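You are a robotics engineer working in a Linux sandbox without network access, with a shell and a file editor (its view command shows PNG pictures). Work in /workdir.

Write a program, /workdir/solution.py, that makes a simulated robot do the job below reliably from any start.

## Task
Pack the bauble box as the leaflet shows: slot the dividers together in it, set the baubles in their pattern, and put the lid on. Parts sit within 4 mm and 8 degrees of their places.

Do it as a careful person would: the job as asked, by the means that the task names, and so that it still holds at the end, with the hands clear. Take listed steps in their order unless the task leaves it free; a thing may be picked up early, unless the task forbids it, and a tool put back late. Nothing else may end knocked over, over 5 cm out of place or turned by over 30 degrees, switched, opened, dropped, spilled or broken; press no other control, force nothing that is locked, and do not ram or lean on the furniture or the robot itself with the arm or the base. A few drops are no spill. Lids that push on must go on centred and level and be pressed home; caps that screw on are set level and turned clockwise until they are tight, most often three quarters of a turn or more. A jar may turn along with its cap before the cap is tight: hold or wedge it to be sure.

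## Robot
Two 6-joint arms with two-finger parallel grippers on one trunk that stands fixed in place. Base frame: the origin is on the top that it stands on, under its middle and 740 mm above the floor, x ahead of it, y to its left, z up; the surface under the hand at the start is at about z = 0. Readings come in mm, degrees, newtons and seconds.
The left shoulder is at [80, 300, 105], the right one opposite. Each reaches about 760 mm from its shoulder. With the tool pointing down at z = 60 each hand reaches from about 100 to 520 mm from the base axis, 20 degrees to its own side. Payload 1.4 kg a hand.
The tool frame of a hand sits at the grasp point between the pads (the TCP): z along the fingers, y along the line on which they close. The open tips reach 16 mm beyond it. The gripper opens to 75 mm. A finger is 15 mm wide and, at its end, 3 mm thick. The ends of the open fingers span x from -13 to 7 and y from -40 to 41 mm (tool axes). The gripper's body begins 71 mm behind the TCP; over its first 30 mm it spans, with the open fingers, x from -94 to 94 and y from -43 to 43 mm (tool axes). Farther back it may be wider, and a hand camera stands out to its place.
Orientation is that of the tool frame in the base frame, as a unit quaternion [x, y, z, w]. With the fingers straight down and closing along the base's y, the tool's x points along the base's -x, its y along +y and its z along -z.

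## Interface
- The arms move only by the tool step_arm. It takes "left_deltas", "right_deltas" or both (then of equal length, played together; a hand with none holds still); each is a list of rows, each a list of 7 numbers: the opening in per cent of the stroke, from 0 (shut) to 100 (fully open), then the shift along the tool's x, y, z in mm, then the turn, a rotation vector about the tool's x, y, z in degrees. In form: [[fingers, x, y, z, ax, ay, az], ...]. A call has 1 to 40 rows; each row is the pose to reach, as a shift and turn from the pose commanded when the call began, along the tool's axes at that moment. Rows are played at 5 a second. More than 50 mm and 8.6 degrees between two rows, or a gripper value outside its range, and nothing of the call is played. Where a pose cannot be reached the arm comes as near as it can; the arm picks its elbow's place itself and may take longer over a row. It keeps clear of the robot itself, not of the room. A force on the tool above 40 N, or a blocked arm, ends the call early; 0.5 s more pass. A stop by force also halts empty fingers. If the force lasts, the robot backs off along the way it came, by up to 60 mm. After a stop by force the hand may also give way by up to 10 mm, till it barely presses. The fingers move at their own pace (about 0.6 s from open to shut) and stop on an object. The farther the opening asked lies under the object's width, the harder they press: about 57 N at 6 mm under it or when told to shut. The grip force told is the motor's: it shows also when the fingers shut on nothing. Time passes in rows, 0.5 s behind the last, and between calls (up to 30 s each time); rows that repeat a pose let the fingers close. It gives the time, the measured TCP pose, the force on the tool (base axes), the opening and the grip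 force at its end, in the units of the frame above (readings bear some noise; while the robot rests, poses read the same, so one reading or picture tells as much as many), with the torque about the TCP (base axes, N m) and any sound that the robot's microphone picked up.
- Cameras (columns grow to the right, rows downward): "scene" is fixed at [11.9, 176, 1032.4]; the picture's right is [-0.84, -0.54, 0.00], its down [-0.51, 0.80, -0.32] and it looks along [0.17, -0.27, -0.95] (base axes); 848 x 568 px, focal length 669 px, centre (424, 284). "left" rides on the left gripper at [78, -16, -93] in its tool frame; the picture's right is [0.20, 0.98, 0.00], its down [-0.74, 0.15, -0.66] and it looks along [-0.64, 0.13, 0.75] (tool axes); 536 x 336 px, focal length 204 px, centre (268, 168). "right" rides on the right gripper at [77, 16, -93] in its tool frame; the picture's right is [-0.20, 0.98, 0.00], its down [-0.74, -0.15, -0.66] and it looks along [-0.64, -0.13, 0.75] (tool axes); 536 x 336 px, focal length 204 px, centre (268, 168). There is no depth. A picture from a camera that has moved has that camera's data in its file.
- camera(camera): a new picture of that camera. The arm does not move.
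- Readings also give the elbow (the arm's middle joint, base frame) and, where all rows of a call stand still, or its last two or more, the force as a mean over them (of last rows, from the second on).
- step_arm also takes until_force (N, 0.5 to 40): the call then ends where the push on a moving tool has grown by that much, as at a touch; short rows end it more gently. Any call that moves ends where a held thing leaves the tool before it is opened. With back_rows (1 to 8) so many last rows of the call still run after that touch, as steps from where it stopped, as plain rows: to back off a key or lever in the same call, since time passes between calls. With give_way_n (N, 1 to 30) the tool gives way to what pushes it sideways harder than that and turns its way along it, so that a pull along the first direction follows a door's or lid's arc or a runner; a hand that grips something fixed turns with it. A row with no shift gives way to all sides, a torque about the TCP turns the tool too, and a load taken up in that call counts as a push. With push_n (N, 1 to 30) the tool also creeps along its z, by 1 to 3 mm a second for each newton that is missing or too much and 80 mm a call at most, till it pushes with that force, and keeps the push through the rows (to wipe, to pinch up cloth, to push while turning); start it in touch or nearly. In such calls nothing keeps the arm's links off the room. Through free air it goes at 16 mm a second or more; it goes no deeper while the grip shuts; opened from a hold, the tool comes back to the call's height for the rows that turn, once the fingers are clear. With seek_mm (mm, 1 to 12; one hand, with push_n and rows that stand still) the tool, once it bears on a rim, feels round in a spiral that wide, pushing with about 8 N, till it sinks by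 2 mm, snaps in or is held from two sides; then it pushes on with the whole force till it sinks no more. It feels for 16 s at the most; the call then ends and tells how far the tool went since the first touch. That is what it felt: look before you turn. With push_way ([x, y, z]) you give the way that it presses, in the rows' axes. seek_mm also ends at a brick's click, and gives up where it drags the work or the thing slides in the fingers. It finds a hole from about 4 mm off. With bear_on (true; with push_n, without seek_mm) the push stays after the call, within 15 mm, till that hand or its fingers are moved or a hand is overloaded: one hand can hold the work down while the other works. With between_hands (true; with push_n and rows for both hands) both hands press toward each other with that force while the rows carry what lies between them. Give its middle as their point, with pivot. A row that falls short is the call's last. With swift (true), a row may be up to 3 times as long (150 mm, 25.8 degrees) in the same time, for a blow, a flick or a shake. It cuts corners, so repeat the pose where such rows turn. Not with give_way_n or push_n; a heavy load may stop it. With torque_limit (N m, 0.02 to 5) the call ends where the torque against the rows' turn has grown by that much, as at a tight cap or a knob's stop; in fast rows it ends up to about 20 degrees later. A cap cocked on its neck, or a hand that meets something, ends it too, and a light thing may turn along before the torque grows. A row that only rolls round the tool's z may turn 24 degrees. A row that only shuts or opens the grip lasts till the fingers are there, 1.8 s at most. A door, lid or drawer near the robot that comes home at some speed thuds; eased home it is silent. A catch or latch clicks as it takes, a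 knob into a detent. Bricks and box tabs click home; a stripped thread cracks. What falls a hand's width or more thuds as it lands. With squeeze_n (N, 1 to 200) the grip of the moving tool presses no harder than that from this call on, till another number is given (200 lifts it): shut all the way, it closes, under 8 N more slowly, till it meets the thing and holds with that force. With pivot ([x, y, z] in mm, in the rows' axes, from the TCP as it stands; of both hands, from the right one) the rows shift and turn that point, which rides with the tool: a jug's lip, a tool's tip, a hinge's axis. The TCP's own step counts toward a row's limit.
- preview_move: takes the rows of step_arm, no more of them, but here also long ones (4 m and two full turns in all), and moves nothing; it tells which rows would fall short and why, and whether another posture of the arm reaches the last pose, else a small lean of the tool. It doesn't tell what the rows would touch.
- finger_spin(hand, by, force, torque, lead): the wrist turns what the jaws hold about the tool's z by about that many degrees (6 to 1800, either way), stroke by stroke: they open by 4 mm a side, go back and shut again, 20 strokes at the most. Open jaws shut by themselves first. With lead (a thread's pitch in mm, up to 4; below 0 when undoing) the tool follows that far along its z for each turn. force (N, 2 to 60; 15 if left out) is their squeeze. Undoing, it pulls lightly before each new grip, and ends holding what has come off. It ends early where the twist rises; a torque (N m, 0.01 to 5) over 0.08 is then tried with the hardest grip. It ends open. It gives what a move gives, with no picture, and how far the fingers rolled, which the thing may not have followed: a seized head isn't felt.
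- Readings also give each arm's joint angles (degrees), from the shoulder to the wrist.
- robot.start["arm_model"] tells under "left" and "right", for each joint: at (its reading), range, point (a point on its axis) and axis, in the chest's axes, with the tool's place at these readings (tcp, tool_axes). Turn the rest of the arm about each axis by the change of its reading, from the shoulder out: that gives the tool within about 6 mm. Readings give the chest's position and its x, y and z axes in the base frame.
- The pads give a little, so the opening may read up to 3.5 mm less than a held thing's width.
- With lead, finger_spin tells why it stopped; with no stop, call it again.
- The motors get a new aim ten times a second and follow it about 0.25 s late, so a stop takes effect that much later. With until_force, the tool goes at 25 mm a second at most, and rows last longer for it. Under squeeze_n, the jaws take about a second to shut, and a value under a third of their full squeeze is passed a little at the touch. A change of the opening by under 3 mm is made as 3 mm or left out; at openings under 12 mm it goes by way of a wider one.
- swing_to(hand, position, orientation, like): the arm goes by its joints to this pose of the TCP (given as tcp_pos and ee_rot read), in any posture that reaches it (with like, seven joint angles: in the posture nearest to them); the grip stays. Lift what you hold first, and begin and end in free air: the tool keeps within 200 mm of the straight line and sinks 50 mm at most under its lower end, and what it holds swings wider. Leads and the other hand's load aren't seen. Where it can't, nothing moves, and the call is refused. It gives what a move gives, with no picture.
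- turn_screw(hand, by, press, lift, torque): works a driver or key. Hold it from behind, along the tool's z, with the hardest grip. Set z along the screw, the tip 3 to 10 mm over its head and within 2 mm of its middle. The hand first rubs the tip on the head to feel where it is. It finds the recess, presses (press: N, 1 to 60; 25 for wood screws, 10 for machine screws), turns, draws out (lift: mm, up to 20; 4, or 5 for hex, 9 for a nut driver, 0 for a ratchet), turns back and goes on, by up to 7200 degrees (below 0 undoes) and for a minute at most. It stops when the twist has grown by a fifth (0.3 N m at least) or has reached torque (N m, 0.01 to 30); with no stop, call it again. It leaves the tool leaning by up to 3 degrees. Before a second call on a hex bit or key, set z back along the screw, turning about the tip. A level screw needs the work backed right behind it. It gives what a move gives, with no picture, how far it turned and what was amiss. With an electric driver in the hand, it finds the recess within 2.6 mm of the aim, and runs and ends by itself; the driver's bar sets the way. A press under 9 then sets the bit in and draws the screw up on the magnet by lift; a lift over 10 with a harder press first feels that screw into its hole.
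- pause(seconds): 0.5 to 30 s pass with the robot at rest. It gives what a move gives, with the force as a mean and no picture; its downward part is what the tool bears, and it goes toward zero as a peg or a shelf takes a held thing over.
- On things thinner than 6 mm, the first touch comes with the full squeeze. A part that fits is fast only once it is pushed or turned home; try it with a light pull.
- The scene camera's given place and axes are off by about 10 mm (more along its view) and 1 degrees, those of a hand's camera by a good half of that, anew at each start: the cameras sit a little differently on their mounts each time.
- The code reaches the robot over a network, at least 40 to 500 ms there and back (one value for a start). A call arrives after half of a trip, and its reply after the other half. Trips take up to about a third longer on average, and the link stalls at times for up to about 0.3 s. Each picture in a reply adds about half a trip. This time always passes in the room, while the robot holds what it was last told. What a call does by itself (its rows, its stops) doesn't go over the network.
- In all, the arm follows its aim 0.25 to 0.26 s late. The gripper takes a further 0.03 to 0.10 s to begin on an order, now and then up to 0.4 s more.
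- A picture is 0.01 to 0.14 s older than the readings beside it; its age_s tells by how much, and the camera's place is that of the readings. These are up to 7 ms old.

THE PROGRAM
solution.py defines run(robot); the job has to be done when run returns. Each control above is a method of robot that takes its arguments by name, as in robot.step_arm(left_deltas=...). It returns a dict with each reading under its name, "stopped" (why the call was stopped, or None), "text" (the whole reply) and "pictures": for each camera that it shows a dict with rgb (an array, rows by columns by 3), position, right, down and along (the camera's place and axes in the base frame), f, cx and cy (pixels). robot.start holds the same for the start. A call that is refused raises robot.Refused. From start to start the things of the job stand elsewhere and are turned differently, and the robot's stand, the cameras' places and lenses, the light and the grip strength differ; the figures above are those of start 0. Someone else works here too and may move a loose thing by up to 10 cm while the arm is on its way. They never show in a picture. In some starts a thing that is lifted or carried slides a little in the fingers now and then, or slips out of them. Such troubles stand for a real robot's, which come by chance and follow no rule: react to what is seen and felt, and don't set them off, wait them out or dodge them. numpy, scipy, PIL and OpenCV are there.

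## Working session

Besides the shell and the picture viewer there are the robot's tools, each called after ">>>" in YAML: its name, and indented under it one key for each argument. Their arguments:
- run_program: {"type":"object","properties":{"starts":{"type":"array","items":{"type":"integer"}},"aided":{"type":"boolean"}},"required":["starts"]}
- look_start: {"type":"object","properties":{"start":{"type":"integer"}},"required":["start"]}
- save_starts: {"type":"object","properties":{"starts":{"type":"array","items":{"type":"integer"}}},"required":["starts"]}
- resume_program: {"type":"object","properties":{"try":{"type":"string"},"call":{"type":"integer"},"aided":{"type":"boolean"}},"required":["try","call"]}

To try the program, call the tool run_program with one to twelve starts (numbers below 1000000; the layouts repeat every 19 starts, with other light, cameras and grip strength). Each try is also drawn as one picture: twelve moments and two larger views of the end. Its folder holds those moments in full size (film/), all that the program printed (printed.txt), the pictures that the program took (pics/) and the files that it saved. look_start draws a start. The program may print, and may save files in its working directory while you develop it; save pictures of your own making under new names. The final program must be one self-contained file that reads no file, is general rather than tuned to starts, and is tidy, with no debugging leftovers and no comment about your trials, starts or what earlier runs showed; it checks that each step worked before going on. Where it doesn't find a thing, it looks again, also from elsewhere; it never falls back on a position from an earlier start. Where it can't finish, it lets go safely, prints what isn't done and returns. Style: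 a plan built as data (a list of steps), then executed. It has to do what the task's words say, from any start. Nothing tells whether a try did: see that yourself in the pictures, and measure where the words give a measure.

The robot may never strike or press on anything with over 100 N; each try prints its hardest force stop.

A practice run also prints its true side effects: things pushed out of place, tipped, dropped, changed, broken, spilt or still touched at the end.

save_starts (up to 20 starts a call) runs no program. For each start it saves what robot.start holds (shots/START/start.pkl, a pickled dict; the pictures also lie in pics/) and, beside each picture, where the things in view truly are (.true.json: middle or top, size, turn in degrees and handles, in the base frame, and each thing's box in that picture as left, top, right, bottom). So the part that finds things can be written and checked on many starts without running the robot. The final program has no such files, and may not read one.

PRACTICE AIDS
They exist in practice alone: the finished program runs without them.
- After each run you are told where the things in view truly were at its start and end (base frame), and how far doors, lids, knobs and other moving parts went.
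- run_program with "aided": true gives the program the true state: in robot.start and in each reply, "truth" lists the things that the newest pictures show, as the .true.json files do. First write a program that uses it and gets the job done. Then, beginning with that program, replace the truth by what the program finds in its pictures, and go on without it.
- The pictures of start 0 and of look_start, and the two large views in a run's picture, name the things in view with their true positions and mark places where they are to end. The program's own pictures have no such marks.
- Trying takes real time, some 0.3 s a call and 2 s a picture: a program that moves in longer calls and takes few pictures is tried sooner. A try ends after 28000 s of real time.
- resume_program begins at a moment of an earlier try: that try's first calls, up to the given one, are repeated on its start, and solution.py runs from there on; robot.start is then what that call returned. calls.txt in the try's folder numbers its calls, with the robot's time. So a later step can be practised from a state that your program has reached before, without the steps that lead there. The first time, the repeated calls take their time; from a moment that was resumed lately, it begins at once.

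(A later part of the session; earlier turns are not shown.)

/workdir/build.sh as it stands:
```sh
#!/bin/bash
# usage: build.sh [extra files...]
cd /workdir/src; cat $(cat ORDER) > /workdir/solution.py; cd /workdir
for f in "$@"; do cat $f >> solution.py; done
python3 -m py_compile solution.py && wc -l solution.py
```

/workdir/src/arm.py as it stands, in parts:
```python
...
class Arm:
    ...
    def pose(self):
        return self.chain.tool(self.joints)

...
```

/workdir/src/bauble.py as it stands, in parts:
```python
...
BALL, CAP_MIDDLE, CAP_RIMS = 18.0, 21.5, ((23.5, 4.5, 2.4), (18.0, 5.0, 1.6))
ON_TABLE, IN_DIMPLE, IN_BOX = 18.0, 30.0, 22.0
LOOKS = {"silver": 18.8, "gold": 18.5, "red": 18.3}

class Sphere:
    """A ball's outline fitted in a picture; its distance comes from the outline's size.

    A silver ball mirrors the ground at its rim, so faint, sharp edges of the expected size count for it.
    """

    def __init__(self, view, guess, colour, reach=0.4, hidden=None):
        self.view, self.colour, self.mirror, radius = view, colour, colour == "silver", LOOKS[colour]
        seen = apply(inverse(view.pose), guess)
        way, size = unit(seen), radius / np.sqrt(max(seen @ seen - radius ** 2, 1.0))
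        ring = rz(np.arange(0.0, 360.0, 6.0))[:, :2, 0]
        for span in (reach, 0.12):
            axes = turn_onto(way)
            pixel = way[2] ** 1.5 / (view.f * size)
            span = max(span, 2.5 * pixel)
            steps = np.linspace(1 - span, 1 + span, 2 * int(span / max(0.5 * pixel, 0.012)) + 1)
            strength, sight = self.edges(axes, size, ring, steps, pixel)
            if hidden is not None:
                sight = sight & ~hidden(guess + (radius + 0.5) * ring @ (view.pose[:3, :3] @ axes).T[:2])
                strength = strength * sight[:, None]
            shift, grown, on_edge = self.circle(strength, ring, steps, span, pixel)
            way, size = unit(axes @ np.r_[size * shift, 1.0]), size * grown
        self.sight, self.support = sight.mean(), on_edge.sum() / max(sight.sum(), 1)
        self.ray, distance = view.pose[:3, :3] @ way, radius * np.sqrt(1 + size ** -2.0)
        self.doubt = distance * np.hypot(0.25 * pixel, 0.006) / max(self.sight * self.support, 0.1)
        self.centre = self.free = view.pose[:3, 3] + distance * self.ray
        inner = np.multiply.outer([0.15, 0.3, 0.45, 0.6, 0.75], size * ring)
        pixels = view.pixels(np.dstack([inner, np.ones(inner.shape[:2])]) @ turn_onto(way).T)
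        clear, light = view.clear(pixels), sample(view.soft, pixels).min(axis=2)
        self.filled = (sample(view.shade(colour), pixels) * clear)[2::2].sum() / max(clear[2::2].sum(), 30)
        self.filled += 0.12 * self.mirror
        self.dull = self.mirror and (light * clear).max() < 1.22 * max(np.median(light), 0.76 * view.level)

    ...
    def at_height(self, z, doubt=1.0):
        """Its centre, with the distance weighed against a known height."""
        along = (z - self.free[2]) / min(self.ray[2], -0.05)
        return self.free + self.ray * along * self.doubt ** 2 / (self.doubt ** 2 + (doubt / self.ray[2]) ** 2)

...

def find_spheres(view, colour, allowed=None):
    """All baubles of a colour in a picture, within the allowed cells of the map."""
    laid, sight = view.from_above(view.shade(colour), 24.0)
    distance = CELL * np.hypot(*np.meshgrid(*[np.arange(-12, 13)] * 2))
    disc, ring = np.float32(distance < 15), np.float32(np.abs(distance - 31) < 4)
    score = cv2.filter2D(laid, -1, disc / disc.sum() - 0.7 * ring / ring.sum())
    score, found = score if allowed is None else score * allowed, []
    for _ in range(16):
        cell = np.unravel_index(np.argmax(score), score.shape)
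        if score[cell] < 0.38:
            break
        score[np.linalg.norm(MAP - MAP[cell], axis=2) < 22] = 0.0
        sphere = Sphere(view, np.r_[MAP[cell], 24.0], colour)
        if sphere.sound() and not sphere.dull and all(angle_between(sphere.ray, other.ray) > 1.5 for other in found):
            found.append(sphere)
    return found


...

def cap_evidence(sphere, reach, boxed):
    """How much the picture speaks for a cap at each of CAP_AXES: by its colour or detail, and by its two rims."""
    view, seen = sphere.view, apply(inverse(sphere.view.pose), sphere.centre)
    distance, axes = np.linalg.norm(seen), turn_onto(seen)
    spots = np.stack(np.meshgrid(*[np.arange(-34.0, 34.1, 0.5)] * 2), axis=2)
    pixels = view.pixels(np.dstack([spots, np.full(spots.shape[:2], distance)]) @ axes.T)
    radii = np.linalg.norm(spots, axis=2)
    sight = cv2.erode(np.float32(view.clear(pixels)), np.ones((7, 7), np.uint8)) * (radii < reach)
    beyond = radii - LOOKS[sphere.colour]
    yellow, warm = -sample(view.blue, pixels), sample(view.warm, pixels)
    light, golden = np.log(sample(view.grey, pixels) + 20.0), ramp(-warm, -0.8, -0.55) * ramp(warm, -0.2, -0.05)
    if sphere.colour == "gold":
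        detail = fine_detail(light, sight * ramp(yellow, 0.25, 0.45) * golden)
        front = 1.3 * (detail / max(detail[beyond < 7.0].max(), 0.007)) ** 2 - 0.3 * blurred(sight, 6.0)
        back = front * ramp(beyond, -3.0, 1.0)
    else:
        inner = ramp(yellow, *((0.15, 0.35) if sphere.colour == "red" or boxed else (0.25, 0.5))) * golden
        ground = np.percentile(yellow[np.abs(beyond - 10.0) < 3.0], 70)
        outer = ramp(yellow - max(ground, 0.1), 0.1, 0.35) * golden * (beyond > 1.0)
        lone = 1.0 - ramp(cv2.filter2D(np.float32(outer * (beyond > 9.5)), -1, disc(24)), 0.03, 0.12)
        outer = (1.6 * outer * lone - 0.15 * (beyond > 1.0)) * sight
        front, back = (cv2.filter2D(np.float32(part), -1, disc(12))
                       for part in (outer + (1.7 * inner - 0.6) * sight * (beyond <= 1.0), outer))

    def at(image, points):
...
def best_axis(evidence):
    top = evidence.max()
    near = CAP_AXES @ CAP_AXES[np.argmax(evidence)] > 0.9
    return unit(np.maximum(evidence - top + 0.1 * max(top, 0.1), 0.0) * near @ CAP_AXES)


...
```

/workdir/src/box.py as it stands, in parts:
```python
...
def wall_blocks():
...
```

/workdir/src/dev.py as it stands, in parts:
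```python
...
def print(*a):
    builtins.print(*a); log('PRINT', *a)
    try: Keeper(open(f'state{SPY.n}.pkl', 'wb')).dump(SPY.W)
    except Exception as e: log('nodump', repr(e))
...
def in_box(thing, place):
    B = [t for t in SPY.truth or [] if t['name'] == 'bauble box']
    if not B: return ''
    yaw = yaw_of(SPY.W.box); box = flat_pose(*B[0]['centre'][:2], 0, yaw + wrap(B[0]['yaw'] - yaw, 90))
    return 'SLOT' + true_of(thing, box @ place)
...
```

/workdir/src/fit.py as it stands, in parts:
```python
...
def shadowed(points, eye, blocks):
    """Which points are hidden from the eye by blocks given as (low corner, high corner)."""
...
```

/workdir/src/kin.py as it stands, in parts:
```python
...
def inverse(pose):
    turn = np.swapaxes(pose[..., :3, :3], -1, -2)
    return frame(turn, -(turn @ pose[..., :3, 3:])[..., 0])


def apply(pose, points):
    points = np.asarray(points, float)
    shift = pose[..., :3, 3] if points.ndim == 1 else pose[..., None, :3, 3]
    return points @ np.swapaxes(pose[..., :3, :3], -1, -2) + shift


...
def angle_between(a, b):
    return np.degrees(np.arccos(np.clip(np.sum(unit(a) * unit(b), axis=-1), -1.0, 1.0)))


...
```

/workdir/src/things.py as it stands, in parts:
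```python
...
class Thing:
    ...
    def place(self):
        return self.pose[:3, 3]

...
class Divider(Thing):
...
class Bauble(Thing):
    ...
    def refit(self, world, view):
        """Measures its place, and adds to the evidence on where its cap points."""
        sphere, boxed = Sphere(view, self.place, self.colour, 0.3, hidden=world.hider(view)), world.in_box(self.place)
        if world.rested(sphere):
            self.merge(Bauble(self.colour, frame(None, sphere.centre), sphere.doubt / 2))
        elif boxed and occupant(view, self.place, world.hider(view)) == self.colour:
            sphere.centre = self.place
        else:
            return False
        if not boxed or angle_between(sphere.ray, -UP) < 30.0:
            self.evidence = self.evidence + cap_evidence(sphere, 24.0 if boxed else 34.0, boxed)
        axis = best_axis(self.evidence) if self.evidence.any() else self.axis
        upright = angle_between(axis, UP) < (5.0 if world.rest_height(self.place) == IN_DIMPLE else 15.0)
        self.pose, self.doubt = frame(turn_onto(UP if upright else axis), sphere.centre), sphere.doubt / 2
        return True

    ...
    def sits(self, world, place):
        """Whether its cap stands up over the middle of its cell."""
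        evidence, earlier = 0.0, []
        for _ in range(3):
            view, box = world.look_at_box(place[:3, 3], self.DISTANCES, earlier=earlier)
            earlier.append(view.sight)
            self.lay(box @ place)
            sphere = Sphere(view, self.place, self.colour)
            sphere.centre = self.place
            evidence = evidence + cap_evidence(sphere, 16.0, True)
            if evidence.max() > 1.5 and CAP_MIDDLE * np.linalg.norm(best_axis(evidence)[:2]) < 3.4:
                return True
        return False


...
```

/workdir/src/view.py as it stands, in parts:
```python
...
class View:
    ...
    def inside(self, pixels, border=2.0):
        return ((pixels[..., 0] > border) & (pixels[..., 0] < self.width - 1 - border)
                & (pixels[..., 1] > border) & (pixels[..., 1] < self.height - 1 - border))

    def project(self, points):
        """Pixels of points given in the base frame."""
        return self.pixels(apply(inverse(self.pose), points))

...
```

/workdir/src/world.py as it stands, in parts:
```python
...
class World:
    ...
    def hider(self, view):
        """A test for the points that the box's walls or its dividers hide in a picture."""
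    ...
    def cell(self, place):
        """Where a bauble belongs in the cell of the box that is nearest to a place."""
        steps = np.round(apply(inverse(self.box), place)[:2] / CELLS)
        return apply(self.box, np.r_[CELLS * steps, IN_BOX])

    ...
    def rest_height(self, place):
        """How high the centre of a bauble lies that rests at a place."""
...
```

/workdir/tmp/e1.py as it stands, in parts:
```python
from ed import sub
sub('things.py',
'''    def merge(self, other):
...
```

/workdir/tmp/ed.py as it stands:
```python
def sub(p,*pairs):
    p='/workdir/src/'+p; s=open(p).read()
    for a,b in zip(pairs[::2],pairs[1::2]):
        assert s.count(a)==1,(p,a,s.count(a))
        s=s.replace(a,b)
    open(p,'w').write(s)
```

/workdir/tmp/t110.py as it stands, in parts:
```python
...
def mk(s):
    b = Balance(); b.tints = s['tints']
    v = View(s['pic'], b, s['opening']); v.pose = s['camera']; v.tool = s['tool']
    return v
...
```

```bash
cd /workdir/tmp; cat > t113.py <<'EOF'
from t110 import *
import inspect,lib
src=open('/workdir/src/bauble.py').read()
src=src[src.index('class Sphere'):src.index('def find_spheres')].replace('colour == "silver", LOOKS','True, LOOKS').replace('class Sphere','class Sph2')
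exec(src)
blocks=wall_blocks()
for st in PLAN[:4]:
    c=apply(st.place,Divider.CORNERS); blocks.append([c.min(0),c.max(0)])
E=[]
for i,s in enumerate(S):
    v=mk(s); cell=apply(s['box'], s['cell']); back=inverse(s['box'])
    hid=lambda p: shadowed(apply(back,p),apply(back,v.pose[:3,3]),blocks)
    row=[]
    if not v.inside(v.project(cell)): continue
    for reach in (0.3,0.2):
        sp=Sph2(v,cell,s['colour'],reach,hidden=hid)
        p=sp.at_height(cell[2],0.0)
        e=apply(back,p)[:2]-s['cell'][:2]-s['off'][:2]
        row+= [np.linalg.norm(e),sp.support,sp.sight,sp.free[2]-cell[2]]
    E.append(row+[['red','gold','silver'].index(s['colour']),s['tilt'],s['tag']=='do/sits',i,*e,*s['off'][:2]])
E=np.array(E)
up=(E[:,9]<2)
for k in (0,4):
  for c in range(3):
    m=up&(E[:,8]==c); print(c,m.sum(),'err',np.percentile(E[m,k],[50,90,99,100]),'sup',np.percentile(E[m,k+1],[1,10,50]),'sight',np.percentile(E[m,k+2],[1,10,50]),'z',np.percentile(E[m,k+3],[1,10,50,90,99]))
print(np.corrcoef(E[up,12:].T), E[up,12:].mean(0),E[up,12:].std(0))
for r in E[~up]: print(r[[0,1,2,3,8,9,10,11]])
EOF
python3 t113.py; grep -n "off" t10[89].py | head
```

```text
0 168 err [0.83 1.35 1.97 2.14] sup [0.63 0.75 0.9 ] sight [0.65 0.78 1.  ] z [-4.55 -2.33  0.27  7.39  9.11]
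1 154 err [0.67 1.2  1.54 1.7 ] sup [0.64 0.78 0.92] sight [0.55 0.87 1.  ] z [-3.06  4.21  5.47  6.72  7.73]
2 101 err [0.62 1.04 1.54 1.76] sup [0.65 0.77 0.88] sight [0.5  0.95 1.  ] z [-2.51  0.27  1.35  3.72  5.19]
0 168 err [0.78 1.35 1.97 2.13] sup [0.65 0.75 0.9 ] sight [0.65 0.79 1.  ] z [-4.56 -2.47  0.22  7.03  8.82]
1 154 err [0.66 1.22 1.53 1.67] sup [0.62 0.77 0.92] sight [0.55 0.85 1.  ] z [-0.83  4.18  5.45  6.66  7.7 ]
2 101 err [0.6  1.05 1.54 1.75] sup [0.67 0.77 0.88] sight [0.5  0.95 1.  ] z [-2.66  0.21  1.36  3.78  5.16]
[[ 1.   -0.08 -0.48 -0.1 ]
 [-0.08  1.    0.06 -0.32]
 [-0.48  0.06  1.    0.17]
 [-0.1  -0.32  0.17  1.  ]] [-0.03 -0.09  0.26  0.23] [0.61 0.55 1.41 1.14]
[ 1.49  0.9   1.   -0.56  0.   20.    1.   10.  ]
[ 1.39  0.87  1.    0.12  0.   20.    0.   12.  ]
[ 1.66  1.    1.    0.81  0.   20.    0.   13.  ]
[ 1.67  1.    1.    0.83  0.   20.    0.   14.  ]
[ 1.69  1.    1.    0.68  0.   20.    0.   15.  ]
[ 1.68  1.    1.    0.63  0.   20.    0.   16.  ]
[ 1.7   1.    1.    0.59  0.   20.    0.   17.  ]
[ 1.69  1.    1.    0.55  0.   20.    0.   18.  ]
[ 1.37  0.98  1.   -0.18  0.   20.    1.   85.  ]
[ 1.28  0.87  1.    0.39  0.   20.    0.   86.  ]
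[ 2.17  0.92  1.    0.07  0.   24.    0.   87.  ]
[ 2.    0.83  1.   -0.01  0.   31.    0.   88.  ]
[ 1.68  0.95  0.7  -1.83  0.   30.    0.   89.  ]
[ 1.66  0.7   1.    0.91  0.   31.    1.   91.  ]
[ 2.06  0.78  1.   -0.01  0.   31.    1.   92.  ]
[ 1.32  0.83  1.    8.37  0.   31.    1.   96.  ]
[ 2.06  0.85  1.   -0.54  0.   31.    1.   97.  ]
[  1.4    0.97   1.     1.11   0.    20.     1.   102.  ]
[  1.64   0.9    1.     1.09   0.    20.     1.   103.  ]
[  1.41   0.95   1.     1.46   0.    20.     0.   104.  ]
[  1.5    1.     1.     1.14   0.    20.     0.   105.  ]
[  1.69   0.83   1.     1.73   0.    21.     0.   107.  ]
[  1.36   0.93   1.     0.59   0.    25.     0.   108.  ]
[  1.64   0.9    1.     0.12   0.    30.     1.   110.  ]
[  1.57   0.75   1.     1.05   0.    30.     1.   111.  ]
[  1.62   0.9    1.     0.55   0.    30.     1.   115.  ]
[  1.68   0.73   1.     0.     0.    30.     1.   116.  ]
[  1.39   0.98   1.     0.93   0.    20.     1.   121.  ]
[  1.51   1.     0.68  -0.46   0.    20.     0.   122.  ]
[  1.14   0.75   1.     1.24   0.    31.     0.   123.  ]
[  1.65   0.93   1.     1.08   0.    31.     0.   125.  ]
[  1.62   0.97   1.     1.32   0.    31.     1.   126.  ]
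[  1.69   0.95   1.     0.31   0.    31.     1.   127.  ]
[  1.2    0.8    1.     7.14   0.    31.     1.   130.  ]
[  1.38   0.88   1.     1.74   0.    31.     1.   131.  ]
[  1.54   0.93   1.     0.97   0.    20.     1.   136.  ]
[  1.46   1.     1.     1.03   0.    20.     0.   137.  ]
[  0.96   0.68   1.     6.56   1.    19.     1.   143.  ]
[  0.93   0.63   1.     6.47   1.    19.     0.   145.  ]
[  1.41   0.95   1.    -0.9    0.    17.     1.   154.  ]
[  1.46   0.93   1.    -0.64   0.    17.     1.   155.  ]
[  1.5    0.82   1.    -0.09   0.    17.     0.   156.  ]
[  0.99   0.52   1.     0.99   0.    21.     1.   200.  ]
[  0.64   0.7    1.     2.98   0.    21.     1.   201.  ]
[  2.49   0.5    1.    -3.46   0.    21.     0.   202.  ]
[  3.61   0.48   1.    -7.79   0.    28.     1.   206.  ]
[  1.02   0.38   0.83   3.11   0.    28.     1.   207.  ]
[  1.9    0.5    1.    -2.82   0.    28.     0.   208.  ]
[  1.27   1.     1.    -0.38   0.    16.     1.   237.  ]
[  1.48   1.     1.    -1.32   0.    16.     1.   238.  ]
[  1.21   1.     1.    -0.93   0.    16.     0.   239.  ]
[  1.46   0.95   1.    -1.66   0.    17.     1.   249.  ]
[  1.15   0.88   1.    -0.58   0.    17.     0.   251.  ]
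[  1.75   0.88   1.     2.99   0.    18.     1.   388.  ]
[  1.03   0.73   1.     6.24   0.    18.     1.   389.  ]
[  1.49   0.68   0.93   3.15   0.    18.     1.   390.  ]
[  0.72   0.7    1.     4.29   0.    18.     0.   391.  ]
[  0.95   0.55   1.     6.48   0.    20.     0.   392.  ]
[  1.25   0.62   1.     7.29   0.    16.     1.   398.  ]
[  0.36   0.65   1.     2.85   0.    16.     1.   399.  ]
[  0.89   0.75   1.     2.97   0.    16.     0.   400.  ]
[  0.38   0.88   1.     4.7    1.    15.     1.   422.  ]
[  0.77   0.92   1.     7.03   1.    15.     1.   423.  ]
[  0.65   0.88   1.     7.29   1.    15.     0.   425.  ]
[  1.9    0.81   0.88   7.14   1.    29.     0.   428.  ]
[  0.48   0.8    1.     6.09   1.     5.     1.   429.  ]
[  0.75   0.67   0.77   2.7    1.     5.     1.   432.  ]
[  0.56   0.97   1.     5.47   1.    15.     1.   460.  ]
[  0.4    0.91   0.95   5.11   1.    15.     1.   461.  ]
[  0.68   0.97   1.     5.25   1.    15.     0.   462.  ]
[  0.65   0.97   1.     5.16   1.    15.     0.   463.  ]
[  1.09   0.98   1.     2.64   1.    30.     1.   465.  ]
[  1.11   0.98   1.     3.92   1.    30.     0.   467.  ]
[  1.1    0.63   0.85   9.04   1.     7.     0.   468.  ]
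[  1.08   0.72   1.     9.26   1.     7.     1.   469.  ]
[  1.01   0.72   0.83   3.07   1.     7.     1.   472.  ]
[  1.43   0.73   1.     8.81   0.    17.     1.   512.  ]
[  1.48   0.72   1.     8.62   0.    17.     1.   513.  ]
[  1.4    0.72   1.     8.82   0.    17.     0.   514.  ]
t109.py:29:        out.append(dict(run=d[14:],call=e['call'],tag=e['tag'],pic=e['pic'],tints=B[e['cam']].tints[::max(len(B[e['cam']].tints)//3000,1)],camera=e['camera'],tool=e['tool'],opening=e['opening'],box=fit.place,cell=cell,off=p-cell,tilt=t['tilt'],colour=t['name'].split()[0]))
t109.py:30:    keep=[o for k,o in enumerate(out) if k%3==0 or o['tilt']>2 or np.linalg.norm(o['off'][:2])>2.5]
```

```bash
cd /workdir/tmp; cat > t114.py <<'EOF'
from t110 import *
src=open('/workdir/src/bauble.py').read()
src=src[src.index('class Sphere'):src.index('def find_spheres')].replace('colour == "silver", LOOKS','colour != "red", LOOKS').replace('class Sphere','class Sph2')
exec(src)
blocks=wall_blocks()
for st in PLAN[:4]:
    c=apply(st.place,Divider.CORNERS); blocks.append([c.min(0),c.max(0)])
E=[]
for i,s in enumerate(S):
    if s['tag']!='do/sits': continue
    v=mk(s); cell=apply(s['box'], s['cell']); back=inverse(s['box'])
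    hid=lambda p: shadowed(apply(back,p),apply(back,v.pose[:3,3]),blocks)
    sp=Sph2(v,cell,s['colour'],0.3,hidden=hid)
    sp.centre=cell; ev0=cap_evidence(sp,16.,True); old=CAP_MIDDLE*np.linalg.norm(best_axis(ev0)[:2])
    sp.centre=sp.at_height(cell[2],0.0); ev=cap_evidence(sp,16.,True); ax=best_axis(ev)
    E.append([i,['red','gold','silver'].index(s['colour']),s['tilt'],np.linalg.norm(s['off'][:2]),old,ev0.max(),angle_between(ax,UP),ev.max(),np.linalg.norm((sp.centre-cell)[:2]),sp.support,sp.sight,sp.filled])
E=np.array(E); np.save('E114.npy',E)
up=(E[:,2]<2)
for c in range(3):
    m=up&(E[:,1]==c); print(c,m.sum(),'tilt',np.percentile(E[m,6],[50,90,99,100]),'ev',np.percentile(E[m,7],[1,10,50]),'ev0',np.percentile(E[m,5],[1,10,50]),'off err',np.percentile(E[m,8]-E[m,3],[1,10,50,90,99]),'filled',np.percentile(E[m,11],[1,10,50]))
np.set_printoptions(threshold=100000)
print('i col tilt off | old ev0 | tilt ev off sup sight filled')
print(E[(~up&(E[:,2]<18))|(up&((E[:,3]>3.0)|(E[:,8]>3.0)|(E[:,6]>6)))])
EOF
python3 t114.py
```

```text
0 160 tilt [ 1.01  2.29  3.8  80.35] ev [2.78 3.1  3.47] ev0 [2.78 3.05 3.42] off err [-1.14 -0.89 -0.18  0.5   0.95] filled [0.86 0.88 0.93]
1 159 tilt [ 1.42  2.78 16.99 39.8 ] ev [0.   1.94 2.55] ev0 [0.   1.89 2.55] off err [-1.31 -1.08 -0.06  0.57  1.07] filled [0.12 0.92 0.99]
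2 102 tilt [ 0.61  1.31  3.21 65.92] ev [1.02 2.16 2.76] ev0 [0.96 2.2  2.76] off err [-0.99 -0.74 -0.18  0.62  1.14] filled [0.42 0.55 0.6 ]
i col tilt off | old ev0 | tilt ev off sup sight filled
[[ 11.     1.     0.     1.98   5.6    0.    13.82   0.     1.16   1.     0.38   0.9 ]
 [ 36.     0.     0.     3.04   2.57   3.42   1.69   3.49   2.9    0.85   1.     0.98]
 [ 39.     0.     0.     3.04   3.23   3.61   1.59   3.52   2.93   0.97   1.     0.91]
 [ 43.     1.     0.     3.67   3.67   2.24   1.89   2.17   3.97   0.73   1.     0.95]
 [ 44.     1.     0.     3.67   3.7    2.62   0.47   2.55   3.77   0.73   1.     1.03]
 [ 46.     1.     0.     5.15   4.33   2.29   2.4    2.27   5.17   0.7    1.     0.94]
 [ 47.     1.     0.     5.15   5.19   2.87   0.71   2.78   4.99   0.65   1.     1.04]
 [ 62.     0.     0.     3.43   2.42   3.33   2.28   3.43   2.33   0.87   1.     0.92]
 [ 66.     0.     0.     3.43   2.45   3.37   2.24   3.45   2.36   0.97   1.     0.91]
 [117.     1.     0.     1.63  12.16   0.02  39.8    0.03   0.69   1.     0.3    0.46]
 [154.     0.    17.     4.62  10.68   1.83  18.18   3.09   3.86   0.93   1.     0.81]
 [155.     0.    17.     4.62  10.58   2.83  19.34   3.34   3.59   0.93   1.     0.83]
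 [197.     2.     0.     3.     2.36   2.7    0.39   2.74   2.67   0.95   1.     0.57]
 [210.     0.     0.     2.94   3.46   3.07   1.86   3.25   3.23   0.97   1.     0.89]
 [211.     0.     0.     3.94   3.53   3.28   0.1    3.63   3.3    0.88   1.     0.96]
 [213.     2.     0.     3.     2.61   3.01   0.75   3.01   2.72   0.97   1.     0.58]
 [218.     0.     0.     3.94   3.79   3.18   0.6    3.46   3.25   0.9    1.     0.96]
 [219.     0.     0.     3.94   3.9    3.04   1.71   3.05   3.26   0.87   1.     0.93]
 [220.     0.     0.     3.94   3.94   2.84   0.57   3.12   3.53   0.75   0.87   0.87]
 [225.     0.     0.     3.18   3.95   3.06   1.87   3.38   3.04   0.9    1.     0.9 ]
 [226.     1.     0.     0.87   6.     0.18  21.37   0.15   0.92   0.84   0.42   0.77]
 [231.     0.     0.     3.39   3.94   3.41   1.62   3.68   4.1    0.77   1.     0.94]
 [232.     0.     0.     3.39   3.4    3.61   1.06   3.56   4.06   0.65   1.     0.93]
 [237.     0.    16.     3.16   9.03   2.61  17.54   3.11   2.74   0.87   1.     0.82]
 [238.     0.    16.     3.16   9.12   3.21  18.23   3.28   2.56   0.85   1.     0.84]
 [241.     0.     0.     3.23   3.37   3.14   0.53   3.43   3.5    0.8    1.     0.98]
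 [245.     0.     0.     3.23   3.3    3.43   0.79   3.5    3.61   0.78   1.     0.97]
 [249.     0.    17.     3.75  10.12   2.12  18.97   3.16   3.02   0.95   1.     0.81]
 [253.     0.     0.     2.81   2.44   3.34   1.72   3.29   3.09   0.85   0.77   0.96]
 [256.     0.     0.     2.81   3.01   3.4    2.35   3.43   3.21   0.83   1.     0.89]
 [258.     2.     0.     1.    18.69   0.04  65.92   0.03   0.87   0.96   0.43   0.58]
 [286.     0.     0.     3.38   2.72   3.32   0.78   3.49   2.84   0.78   1.     0.99]
 [289.     0.     0.     3.38   3.03   3.04   0.52   3.08   2.83   0.85   1.     0.97]
 [320.     0.     0.     3.63   2.16   3.11   2.28   3.41   2.67   0.92   1.     0.91]
 [324.     0.     0.     3.26   2.33   3.45   1.61   3.53   2.99   0.88   1.     0.92]
 [325.     0.     0.     3.63   2.52   3.32   1.3    3.34   2.9    1.     0.55   0.91]
 [339.     2.     0.     3.16   2.66   1.48   0.28   1.41   2.71   0.77   1.     0.6 ]
 [340.     2.     0.     3.16   2.46   2.59   0.31   2.59   2.42   0.74   0.95   0.42]
 [342.     2.     0.     3.16   3.09   0.96   3.22   1.11   2.42   0.97   0.5    0.55]
 [344.     2.     0.     3.16   2.89   2.84   1.04   2.84   2.87   0.9    1.     0.58]
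 [398.     0.    16.     5.26  10.51   2.42  16.21   3.55   4.79   0.68   1.     0.83]
 [399.     0.    16.     5.26  11.02   1.7   17.36   3.44   4.5    0.72   1.     0.81]
 [411.     0.     0.     1.56  19.71   0.    80.35   0.     1.26   0.77   0.43   0.98]
 [422.     1.    15.     3.44   8.2    2.04  14.58   2.31   3.08   0.88   1.     1.02]
 [423.     1.    15.     3.44   8.97   2.47  15.1    2.71   3.35   0.92   1.     1.05]
 [429.     1.     5.     3.6    2.6    2.62   4.2    2.67   4.07   0.8    1.     1.05]
 [430.     1.     0.     0.84   4.28   0.     9.46   0.     0.91   1.     0.37   0.67]
 [432.     1.     5.     3.6    2.65   2.83   3.14   2.84   4.02   0.67   0.77   1.02]
 [456.     0.     0.     2.57   3.13   3.32   0.43   3.61   3.07   0.63   1.     0.92]
 [460.     1.    15.     3.1    9.48   1.82  14.69   2.01   3.14   0.97   1.     1.05]
 [461.     1.    15.     3.1    8.02   1.93  14.95   2.25   3.     0.91   0.95   1.05]
 [469.     1.     7.     3.83   2.82   2.04   6.29   2.12   4.47   0.72   1.     1.07]
 [472.     1.     7.     3.83   2.35   1.89   5.76   1.9    3.78   0.72   0.83   1.04]
 [488.     1.     0.     3.07   3.58   3.03   3.14   2.95   3.8    0.8    0.73   1.05]
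 [489.     1.     0.     3.07   3.03   3.08   0.83   2.94   3.27   0.87   1.     1.07]
 [493.     1.     0.     4.04   3.38   2.6    2.7    2.6    3.84   0.8    0.67   1.01]
 [504.     0.     0.     3.05   2.26   3.4    0.54   3.62   2.15   0.8    1.     0.99]
 [508.     0.     0.     3.05   1.91   3.41   0.28   3.59   2.14   0.77   1.     0.97]
 [512.     0.    17.     5.54  10.72   2.29  17.03   3.41   5.01   0.87   1.     0.86]
 [513.     0.    17.     5.54  11.99   1.28  17.27   3.06   5.15   0.92   1.     0.82]
 [519.     2.     0.     3.16   2.43   1.52   0.66   1.48   2.56   0.85   1.     0.6 ]
 [522.     0.     0.     3.44   2.96   3.4    1.04   3.49   3.08   0.8    1.     0.88]
 [523.     2.     0.     3.16   2.41   3.16   0.49   3.09   2.06   0.88   1.     0.62]
 [526.     0.     0.     3.44   2.78   3.04   2.22   3.15   2.92   0.87   1.     0.93]]
```

```bash
cd /workdir/tmp; grep -n "Sphere(\|cap_evidence(" ../src/*.py t44.py; python3 - <<'EOF'
from ed import sub
sub('bauble.py',
'''    A silver ball mirrors the ground at its rim, so faint, sharp edges of the expected size count for it.
    """

    def __init__(self, view, guess, colour, reach=0.4, hidden=None):
        self.view, self.colour, self.mirror, radius = view, colour, colour == "silver", LOOKS[colour]
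        seen = apply(inverse(view.pose), guess)
''','''    A silver ball mirrors the ground at its rim, and a gold one the walls of its cell, so faint, sharp edges of the
    expected size count for them.
    """

    def __init__(self, view, guess, colour, reach=0.4, hidden=None, boxed=False):
        self.view, self.colour, self.boxed = view, colour, boxed
        self.mirror = colour == "silver" or (colour == "gold" and boxed)
        seen, radius = apply(inverse(view.pose), guess), LOOKS["silver" if self.mirror else colour]
''',
'def cap_evidence(sphere, reach, boxed):','def cap_evidence(sphere, reach):',
'''if sphere.colour == "red" or boxed else (0.25, 0.5))) * golden''','''if sphere.colour == "red" or sphere.boxed else (0.25, 0.5))) * golden''')
sub('things.py',
'''        sphere, boxed = Sphere(view, self.place, self.colour, 0.3, hidden=world.hider(view)), world.in_box(self.place)
''','''        boxed = world.in_box(self.place)
        sphere = Sphere(view, self.place, self.colour, 0.3, world.hider(view), boxed)
''',
'cap_evidence(sphere, 24.0 if boxed else 34.0, boxed)','cap_evidence(sphere, 24.0 if boxed else 34.0)',
'(5.0 if world.rest_height(self.place) == IN_DIMPLE else 15.0)','(5.0 if world.rest_height(self.place) in (IN_DIMPLE, IN_BOX) else 15.0)',
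'''        """Whether its cap stands up over the middle of its cell."""
        evidence, earlier = 0.0, []
''','''        """Whether it stands upright in the middle of its cell."""
        evidence, offsets, earlier = 0.0, [], []
''',
'''            sphere = Sphere(view, self.place, self.colour)
            sphere.centre = self.place
            evidence = evidence + cap_evidence(sphere, 16.0, True)
            if evidence.max() > 1.5 and CAP_MIDDLE * np.linalg.norm(best_axis(evidence)[:2]) < 3.4:
                return True
''','''            sphere = Sphere(view, self.place, self.colour, 0.3, world.hider(view), True)
            sphere.centre = sphere.at_height(self.place[2], 0.0)
            evidence = evidence + cap_evidence(sphere, 16.0)
            offsets.append(np.linalg.norm(sphere.centre - self.place))
            if evidence.max() > 1.5 and angle_between(best_axis(evidence), UP) < 5.5 and np.mean(offsets) < 3.5:
                return True
''')
EOF
awk 'length>120{print FILENAME": "FNR}' ../src/*.py; cat t44.py
```

```text
../src/bauble.py:110:        sphere = Sphere(view, np.r_[MAP[cell], 24.0], colour)
../src/bauble.py:139:def cap_evidence(sphere, reach, boxed):
../src/things.py:232:        sphere, boxed = Sphere(view, self.place, self.colour, 0.3, hidden=world.hider(view)), world.in_box(self.place)
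../src/things.py:240:            self.evidence = self.evidence + cap_evidence(sphere, 24.0 if boxed else 34.0, boxed)
../src/things.py:265:        sphere = Sphere(view, centre, self.colour, 0.3)
../src/things.py:287:            sphere = Sphere(view, self.place, self.colour)
../src/things.py:289:            evidence = evidence + cap_evidence(sphere, 16.0, True)
../src/dev.py: 30
../src/dev.py: 35
../src/dev.py: 36
../src/dev.py: 41
../src/dev.py: 69
../src/dev.py: 75
../src/dev.py: 86
../src/dev.py: 89
../src/dev.py: 91
../src/dev.py: 92
../src/dev.py: 94
../src/dev.py: 97
../src/dev.py: 98
../src/dev.py: 104
../src/dev.py: 109
../src/dev.py: 111
../src/dev.py: 114
../src/dev.py: 116
../src/dev.py: 117
../src/exp.py: 14
../src/exp.py: 21
../src/exp.py: 22
../src/exp.py: 37
../src/probe.py: 11
../src/rel.py: 20
"""whole job on the kinematic mock, perception replaced by truth"""
from mock import *
import time, builtins
import lib
G=lib.__dict__
Mock.pause=lambda s,seconds:None
class DV:
    def hide(s,p): pass
def look(arm):
    v=DV(); v.pose,v.tool,v.arm=arm.pose@arm.mount,arm.pose,arm; arm.robot.t+=.3; arm.robot.pics+=1; return v
Arm.look=look; World.note=lambda W,v:None; World.see_box=lambda W,v,**k:W.box; World.see_cells=lambda *a:None; World.see_table=lambda *a:None
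Grasp.holding=lambda g:True; World.box_stays=lambda *a:True
for K in (Divider,Bauble,Lid):
    K.in_hand=lambda t,v,g:g; K.refit=lambda *a:True
def bref(t,W,v):
    tl=t.tilt; tl=min((0,29,61,90,119),key=lambda x:abs(x-tl)) if tl>7 else 0
    t.pose=frame(turn_onto(rz(bearing_of(t.axis))@ry(tl)@UP),t.place); t.n=getattr(t,'n',0)+1; return True
Bauble.refit=bref; Bauble.sure=lambda t:t.tilt<1 or t.n%2==0
def sits(t,W,p): W.look_at_box(p[:3,3],t.DISTANCES); return True
for K in (Divider,Bauble,Lid): K.sits=sits
G['empty_dimple']=lambda v,d:d
OUT=[]
_pick=G['pick']
def pk(W,g):
    OUT.append(f"{'~' if g.jaws is ROUND_THE_BALL else ''}{g.thing.colour[0]}{g.arm.side[0].upper()}{g.cost:.0f}"); _pick(W,g)
G['pick']=pk; G['print']=lambda *a:OUT.append('\n     <'+' '.join(map(str,a))+'>')
def setup(i,rng,shake=0):
    r=Mock(i); r.pics=0; W=World(r,PLAN); seen={}
    J=float(os.environ.get('J4',0))
    if J:
        for a in W.arms.values():
            v=np.zeros(19); v[3]=J; v[14]=4.3*J; v[4]=rng.normal()*2.5; v[5]=rng.normal()*2.5; v[15]=rng.normal()*5; a.correct(v)
    for t in truth(i)+truth(i,'left')+truth(i,'right'): seen[(t['name'],tuple(t['centre']))]=t
    for (n,c),t in seen.items():
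        c=np.array(c,float)
        if n=='bauble box': W.box=flat_pose(c[0],c[1],0,t['yaw'])
        if 'divider' in n: W.loose.append(Divider(n.split()[0],flat_pose(c[0],c[1],6,t['yaw'])))
        if n=='window lid': W.loose.append(Lid('pink',flat_pose(c[0],c[1],16,t['yaw'])))
        if n.endswith('bauble'):
            ax=rz(rng.random()*360)@ry(t['tilt'])@UP
            W.loose.append(Bauble(n.split()[0],frame(turn_onto(ax),c-3*ax),1))
    W.place_board('red'); W.place_board('green'); W.left_edge=max(580,W.boards['red'][1,3]+200 if 'red' in W.boards else 0)
    if shake:
        for _ in range(50):
            b=moved(W.box,rz(rng.random()*360)@[rng.uniform(60,100),0,0]); old=W.box; W.box=frame(None,[3000,0,0])
            pts=apply(b,grid(*[np.linspace(-72,72,9)]*2,(10,)).T); ok=W.around().gaps(pts).min()>3; W.box=b if ok else old
            if ok: break
    return W
if __name__=='__main__':
  rng=np.random.default_rng(int(sys.argv[2]) if len(sys.argv)>2 else 0)
  for i in eval(sys.argv[1]):
    W=setup(i,rng,len(sys.argv)>3); OUT.clear(); t0=time.time()
    for step in PLAN:
        if W.wanted(step.kind,step.colour)>len(W.known(step.kind,step.colour)): OUT.append('?'); W.packed[step]=step.kind(step.colour,W.box@step.place,1.); W.done.add(step)
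    work(W); leave(W)
    if len(W.done)<len(PLAN): OUT.append('FAILED')
    builtins.print(i,W.box[:2,3].round(),' '.join(OUT[:40]),f't {W.robot.t:.0f} pics {W.robot.pics} cpu {time.time()-t0:.0f}',flush=True)
```

```bash
cd /workdir/tmp; (timeout 500 python3 t44.py "range(0,10)" > m1.txt 2>&1 &); timeout 500 python3 t44.py "range(10,19)" > m2.txt 2>&1; sleep 20; cut -c1-260 m1.txt m2.txt | grep -v "^     <"; cd ..; ./build.sh src/dev.py
```

```text
0 [ 242. -104.] rL6 rL5 gR5 gR5 sR4 gR0 ~gR4 gR0 gR1 gR0 rR0 rR0 rR0 rR0 pL4 t 506 pics 88 cpu 9
1 [302. 149.] rL3 rL3 gL12 gR12 sL3 gL0 gL0 gR8 gR9 rR1 rL3 rL1 rR2 pL1 t 513 pics 83 cpu 9
2 [325. 198.] rL3 rL6 gL9 gL12 sL0 gL0 gL0 gL0 gL4 ~rR58 ~rL6 rL0 rL1 rL1 rL2 pL1 t 537 pics 94 cpu 14
3 [392.  55.] ? ? rL3 rL3 gR8 
4 [340. 195.] rL3 rL5 gL11 gL14 sL0 gL0 gL0 gL1 gL5 ~rL71 ~rR4 rL0 rL1 rL2 rL3 pL1 t 539 pics 94 cpu 13
5 [352.  47.] rL3 rL4 gR6 gR10 ~sR156 ~sR28 sR1 gR2 gR1 gR1 gR2 rR2 rR1 rR1 rR4 pL2 t 558 pics 93 cpu 10
6 [308. 183.] rL3 rL6 gL8 gL10 sL0 gL0 gL0 gL0 ~gL64 ~gL5 gL0 rL0 rL0 rL1 rL1 pL1 t 520 pics 93 cpu 12
7 [317. 126.] rL2 rL3 gR8 gR11 sR5 gL1 gL0 gR3 gR1 rL4 ~rR4 rL0 rR1 ~rR39 ~rR5 rL0 pL1 t 597 pics 99 cpu 20
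8 [350. 145.] rL3 rL3 gL12 gR14 sL2 gL1 gL0 gL0 gR4 rL1 rL4 rL2 rR2 pL1 t 520 pics 83 cpu 7
9 [277. 138.] rL3 rL4 gR7 gR11 sR5 gL1 gL0 gL1 ~gR45 ~gL5 gL0 rL1 rR1 rL4 rL6 pL1 t 563 pics 93 cpu 14
10 [291. 159.] ? rL2 rL2 gR9 
11 [261.  35.] rL3 rL3 gR5 gR6 ~sR4 sR0 gR1 gR0 gR1 gR0 ~rR56 ~rR7 rR1 rR0 rR0 ~rR77 ~rR6 rR1 pL1 t 646 pics 109 cpu 29
12 [272. 119.] rL2 rL3 gR7 gR7 ~sR104 ~sR12 sL0 gL1 gL0 gL1 ~gR89 ~gR8 gL0 rL1 rL2 rR1 rR0 pL1 t 626 pics 104 cpu 17
13 [341. 234.] rL3 rL5 gL10 gL13 sL0 gL0 gL0 gL0 gL4 rL1 rL1 rL2 rL3 pL2 t 482 pics 83 cpu 7
14 [326. 212.] rL3 rL5 gL10 gL14 sL1 gL0 gL0 gL5 gL1 rL1 rL1 rL2 rL2 pL2 t 483 pics 83 cpu 7
15 [369. 133.] rL3 rL3 gL15 gR13 sL3 gL1 gL0 gL0 gR9 rL2 rL2 ~rR64 ~rR4 rL0 ~rR60 ~rR6 rL1 pL1 t 633 pics 103 cpu 22
16 [270. 130.] ? rL3 rL3 gR7 
17 [271. 139.] rL2 rL4 gR7 gR8 sL2 ~gL62 ~gR6 gL0 gL1 gL0 ~gR1 gL0 ~rL96 ~rR7 rL0 rL1 rR1 ~rR56 ~rR5 rL0 pL1 t 724 pics 121 cpu 32
18 [321. 178.] rL3 rL3 gL8 gL11 sL1 ~gR5 gL1 gL0 gL3 gL1 rL1 rL1 rL2 ~rR57 ~rR6 rL1 pL1 t 596 pics 100 cpu 14
2602 solution.py
```

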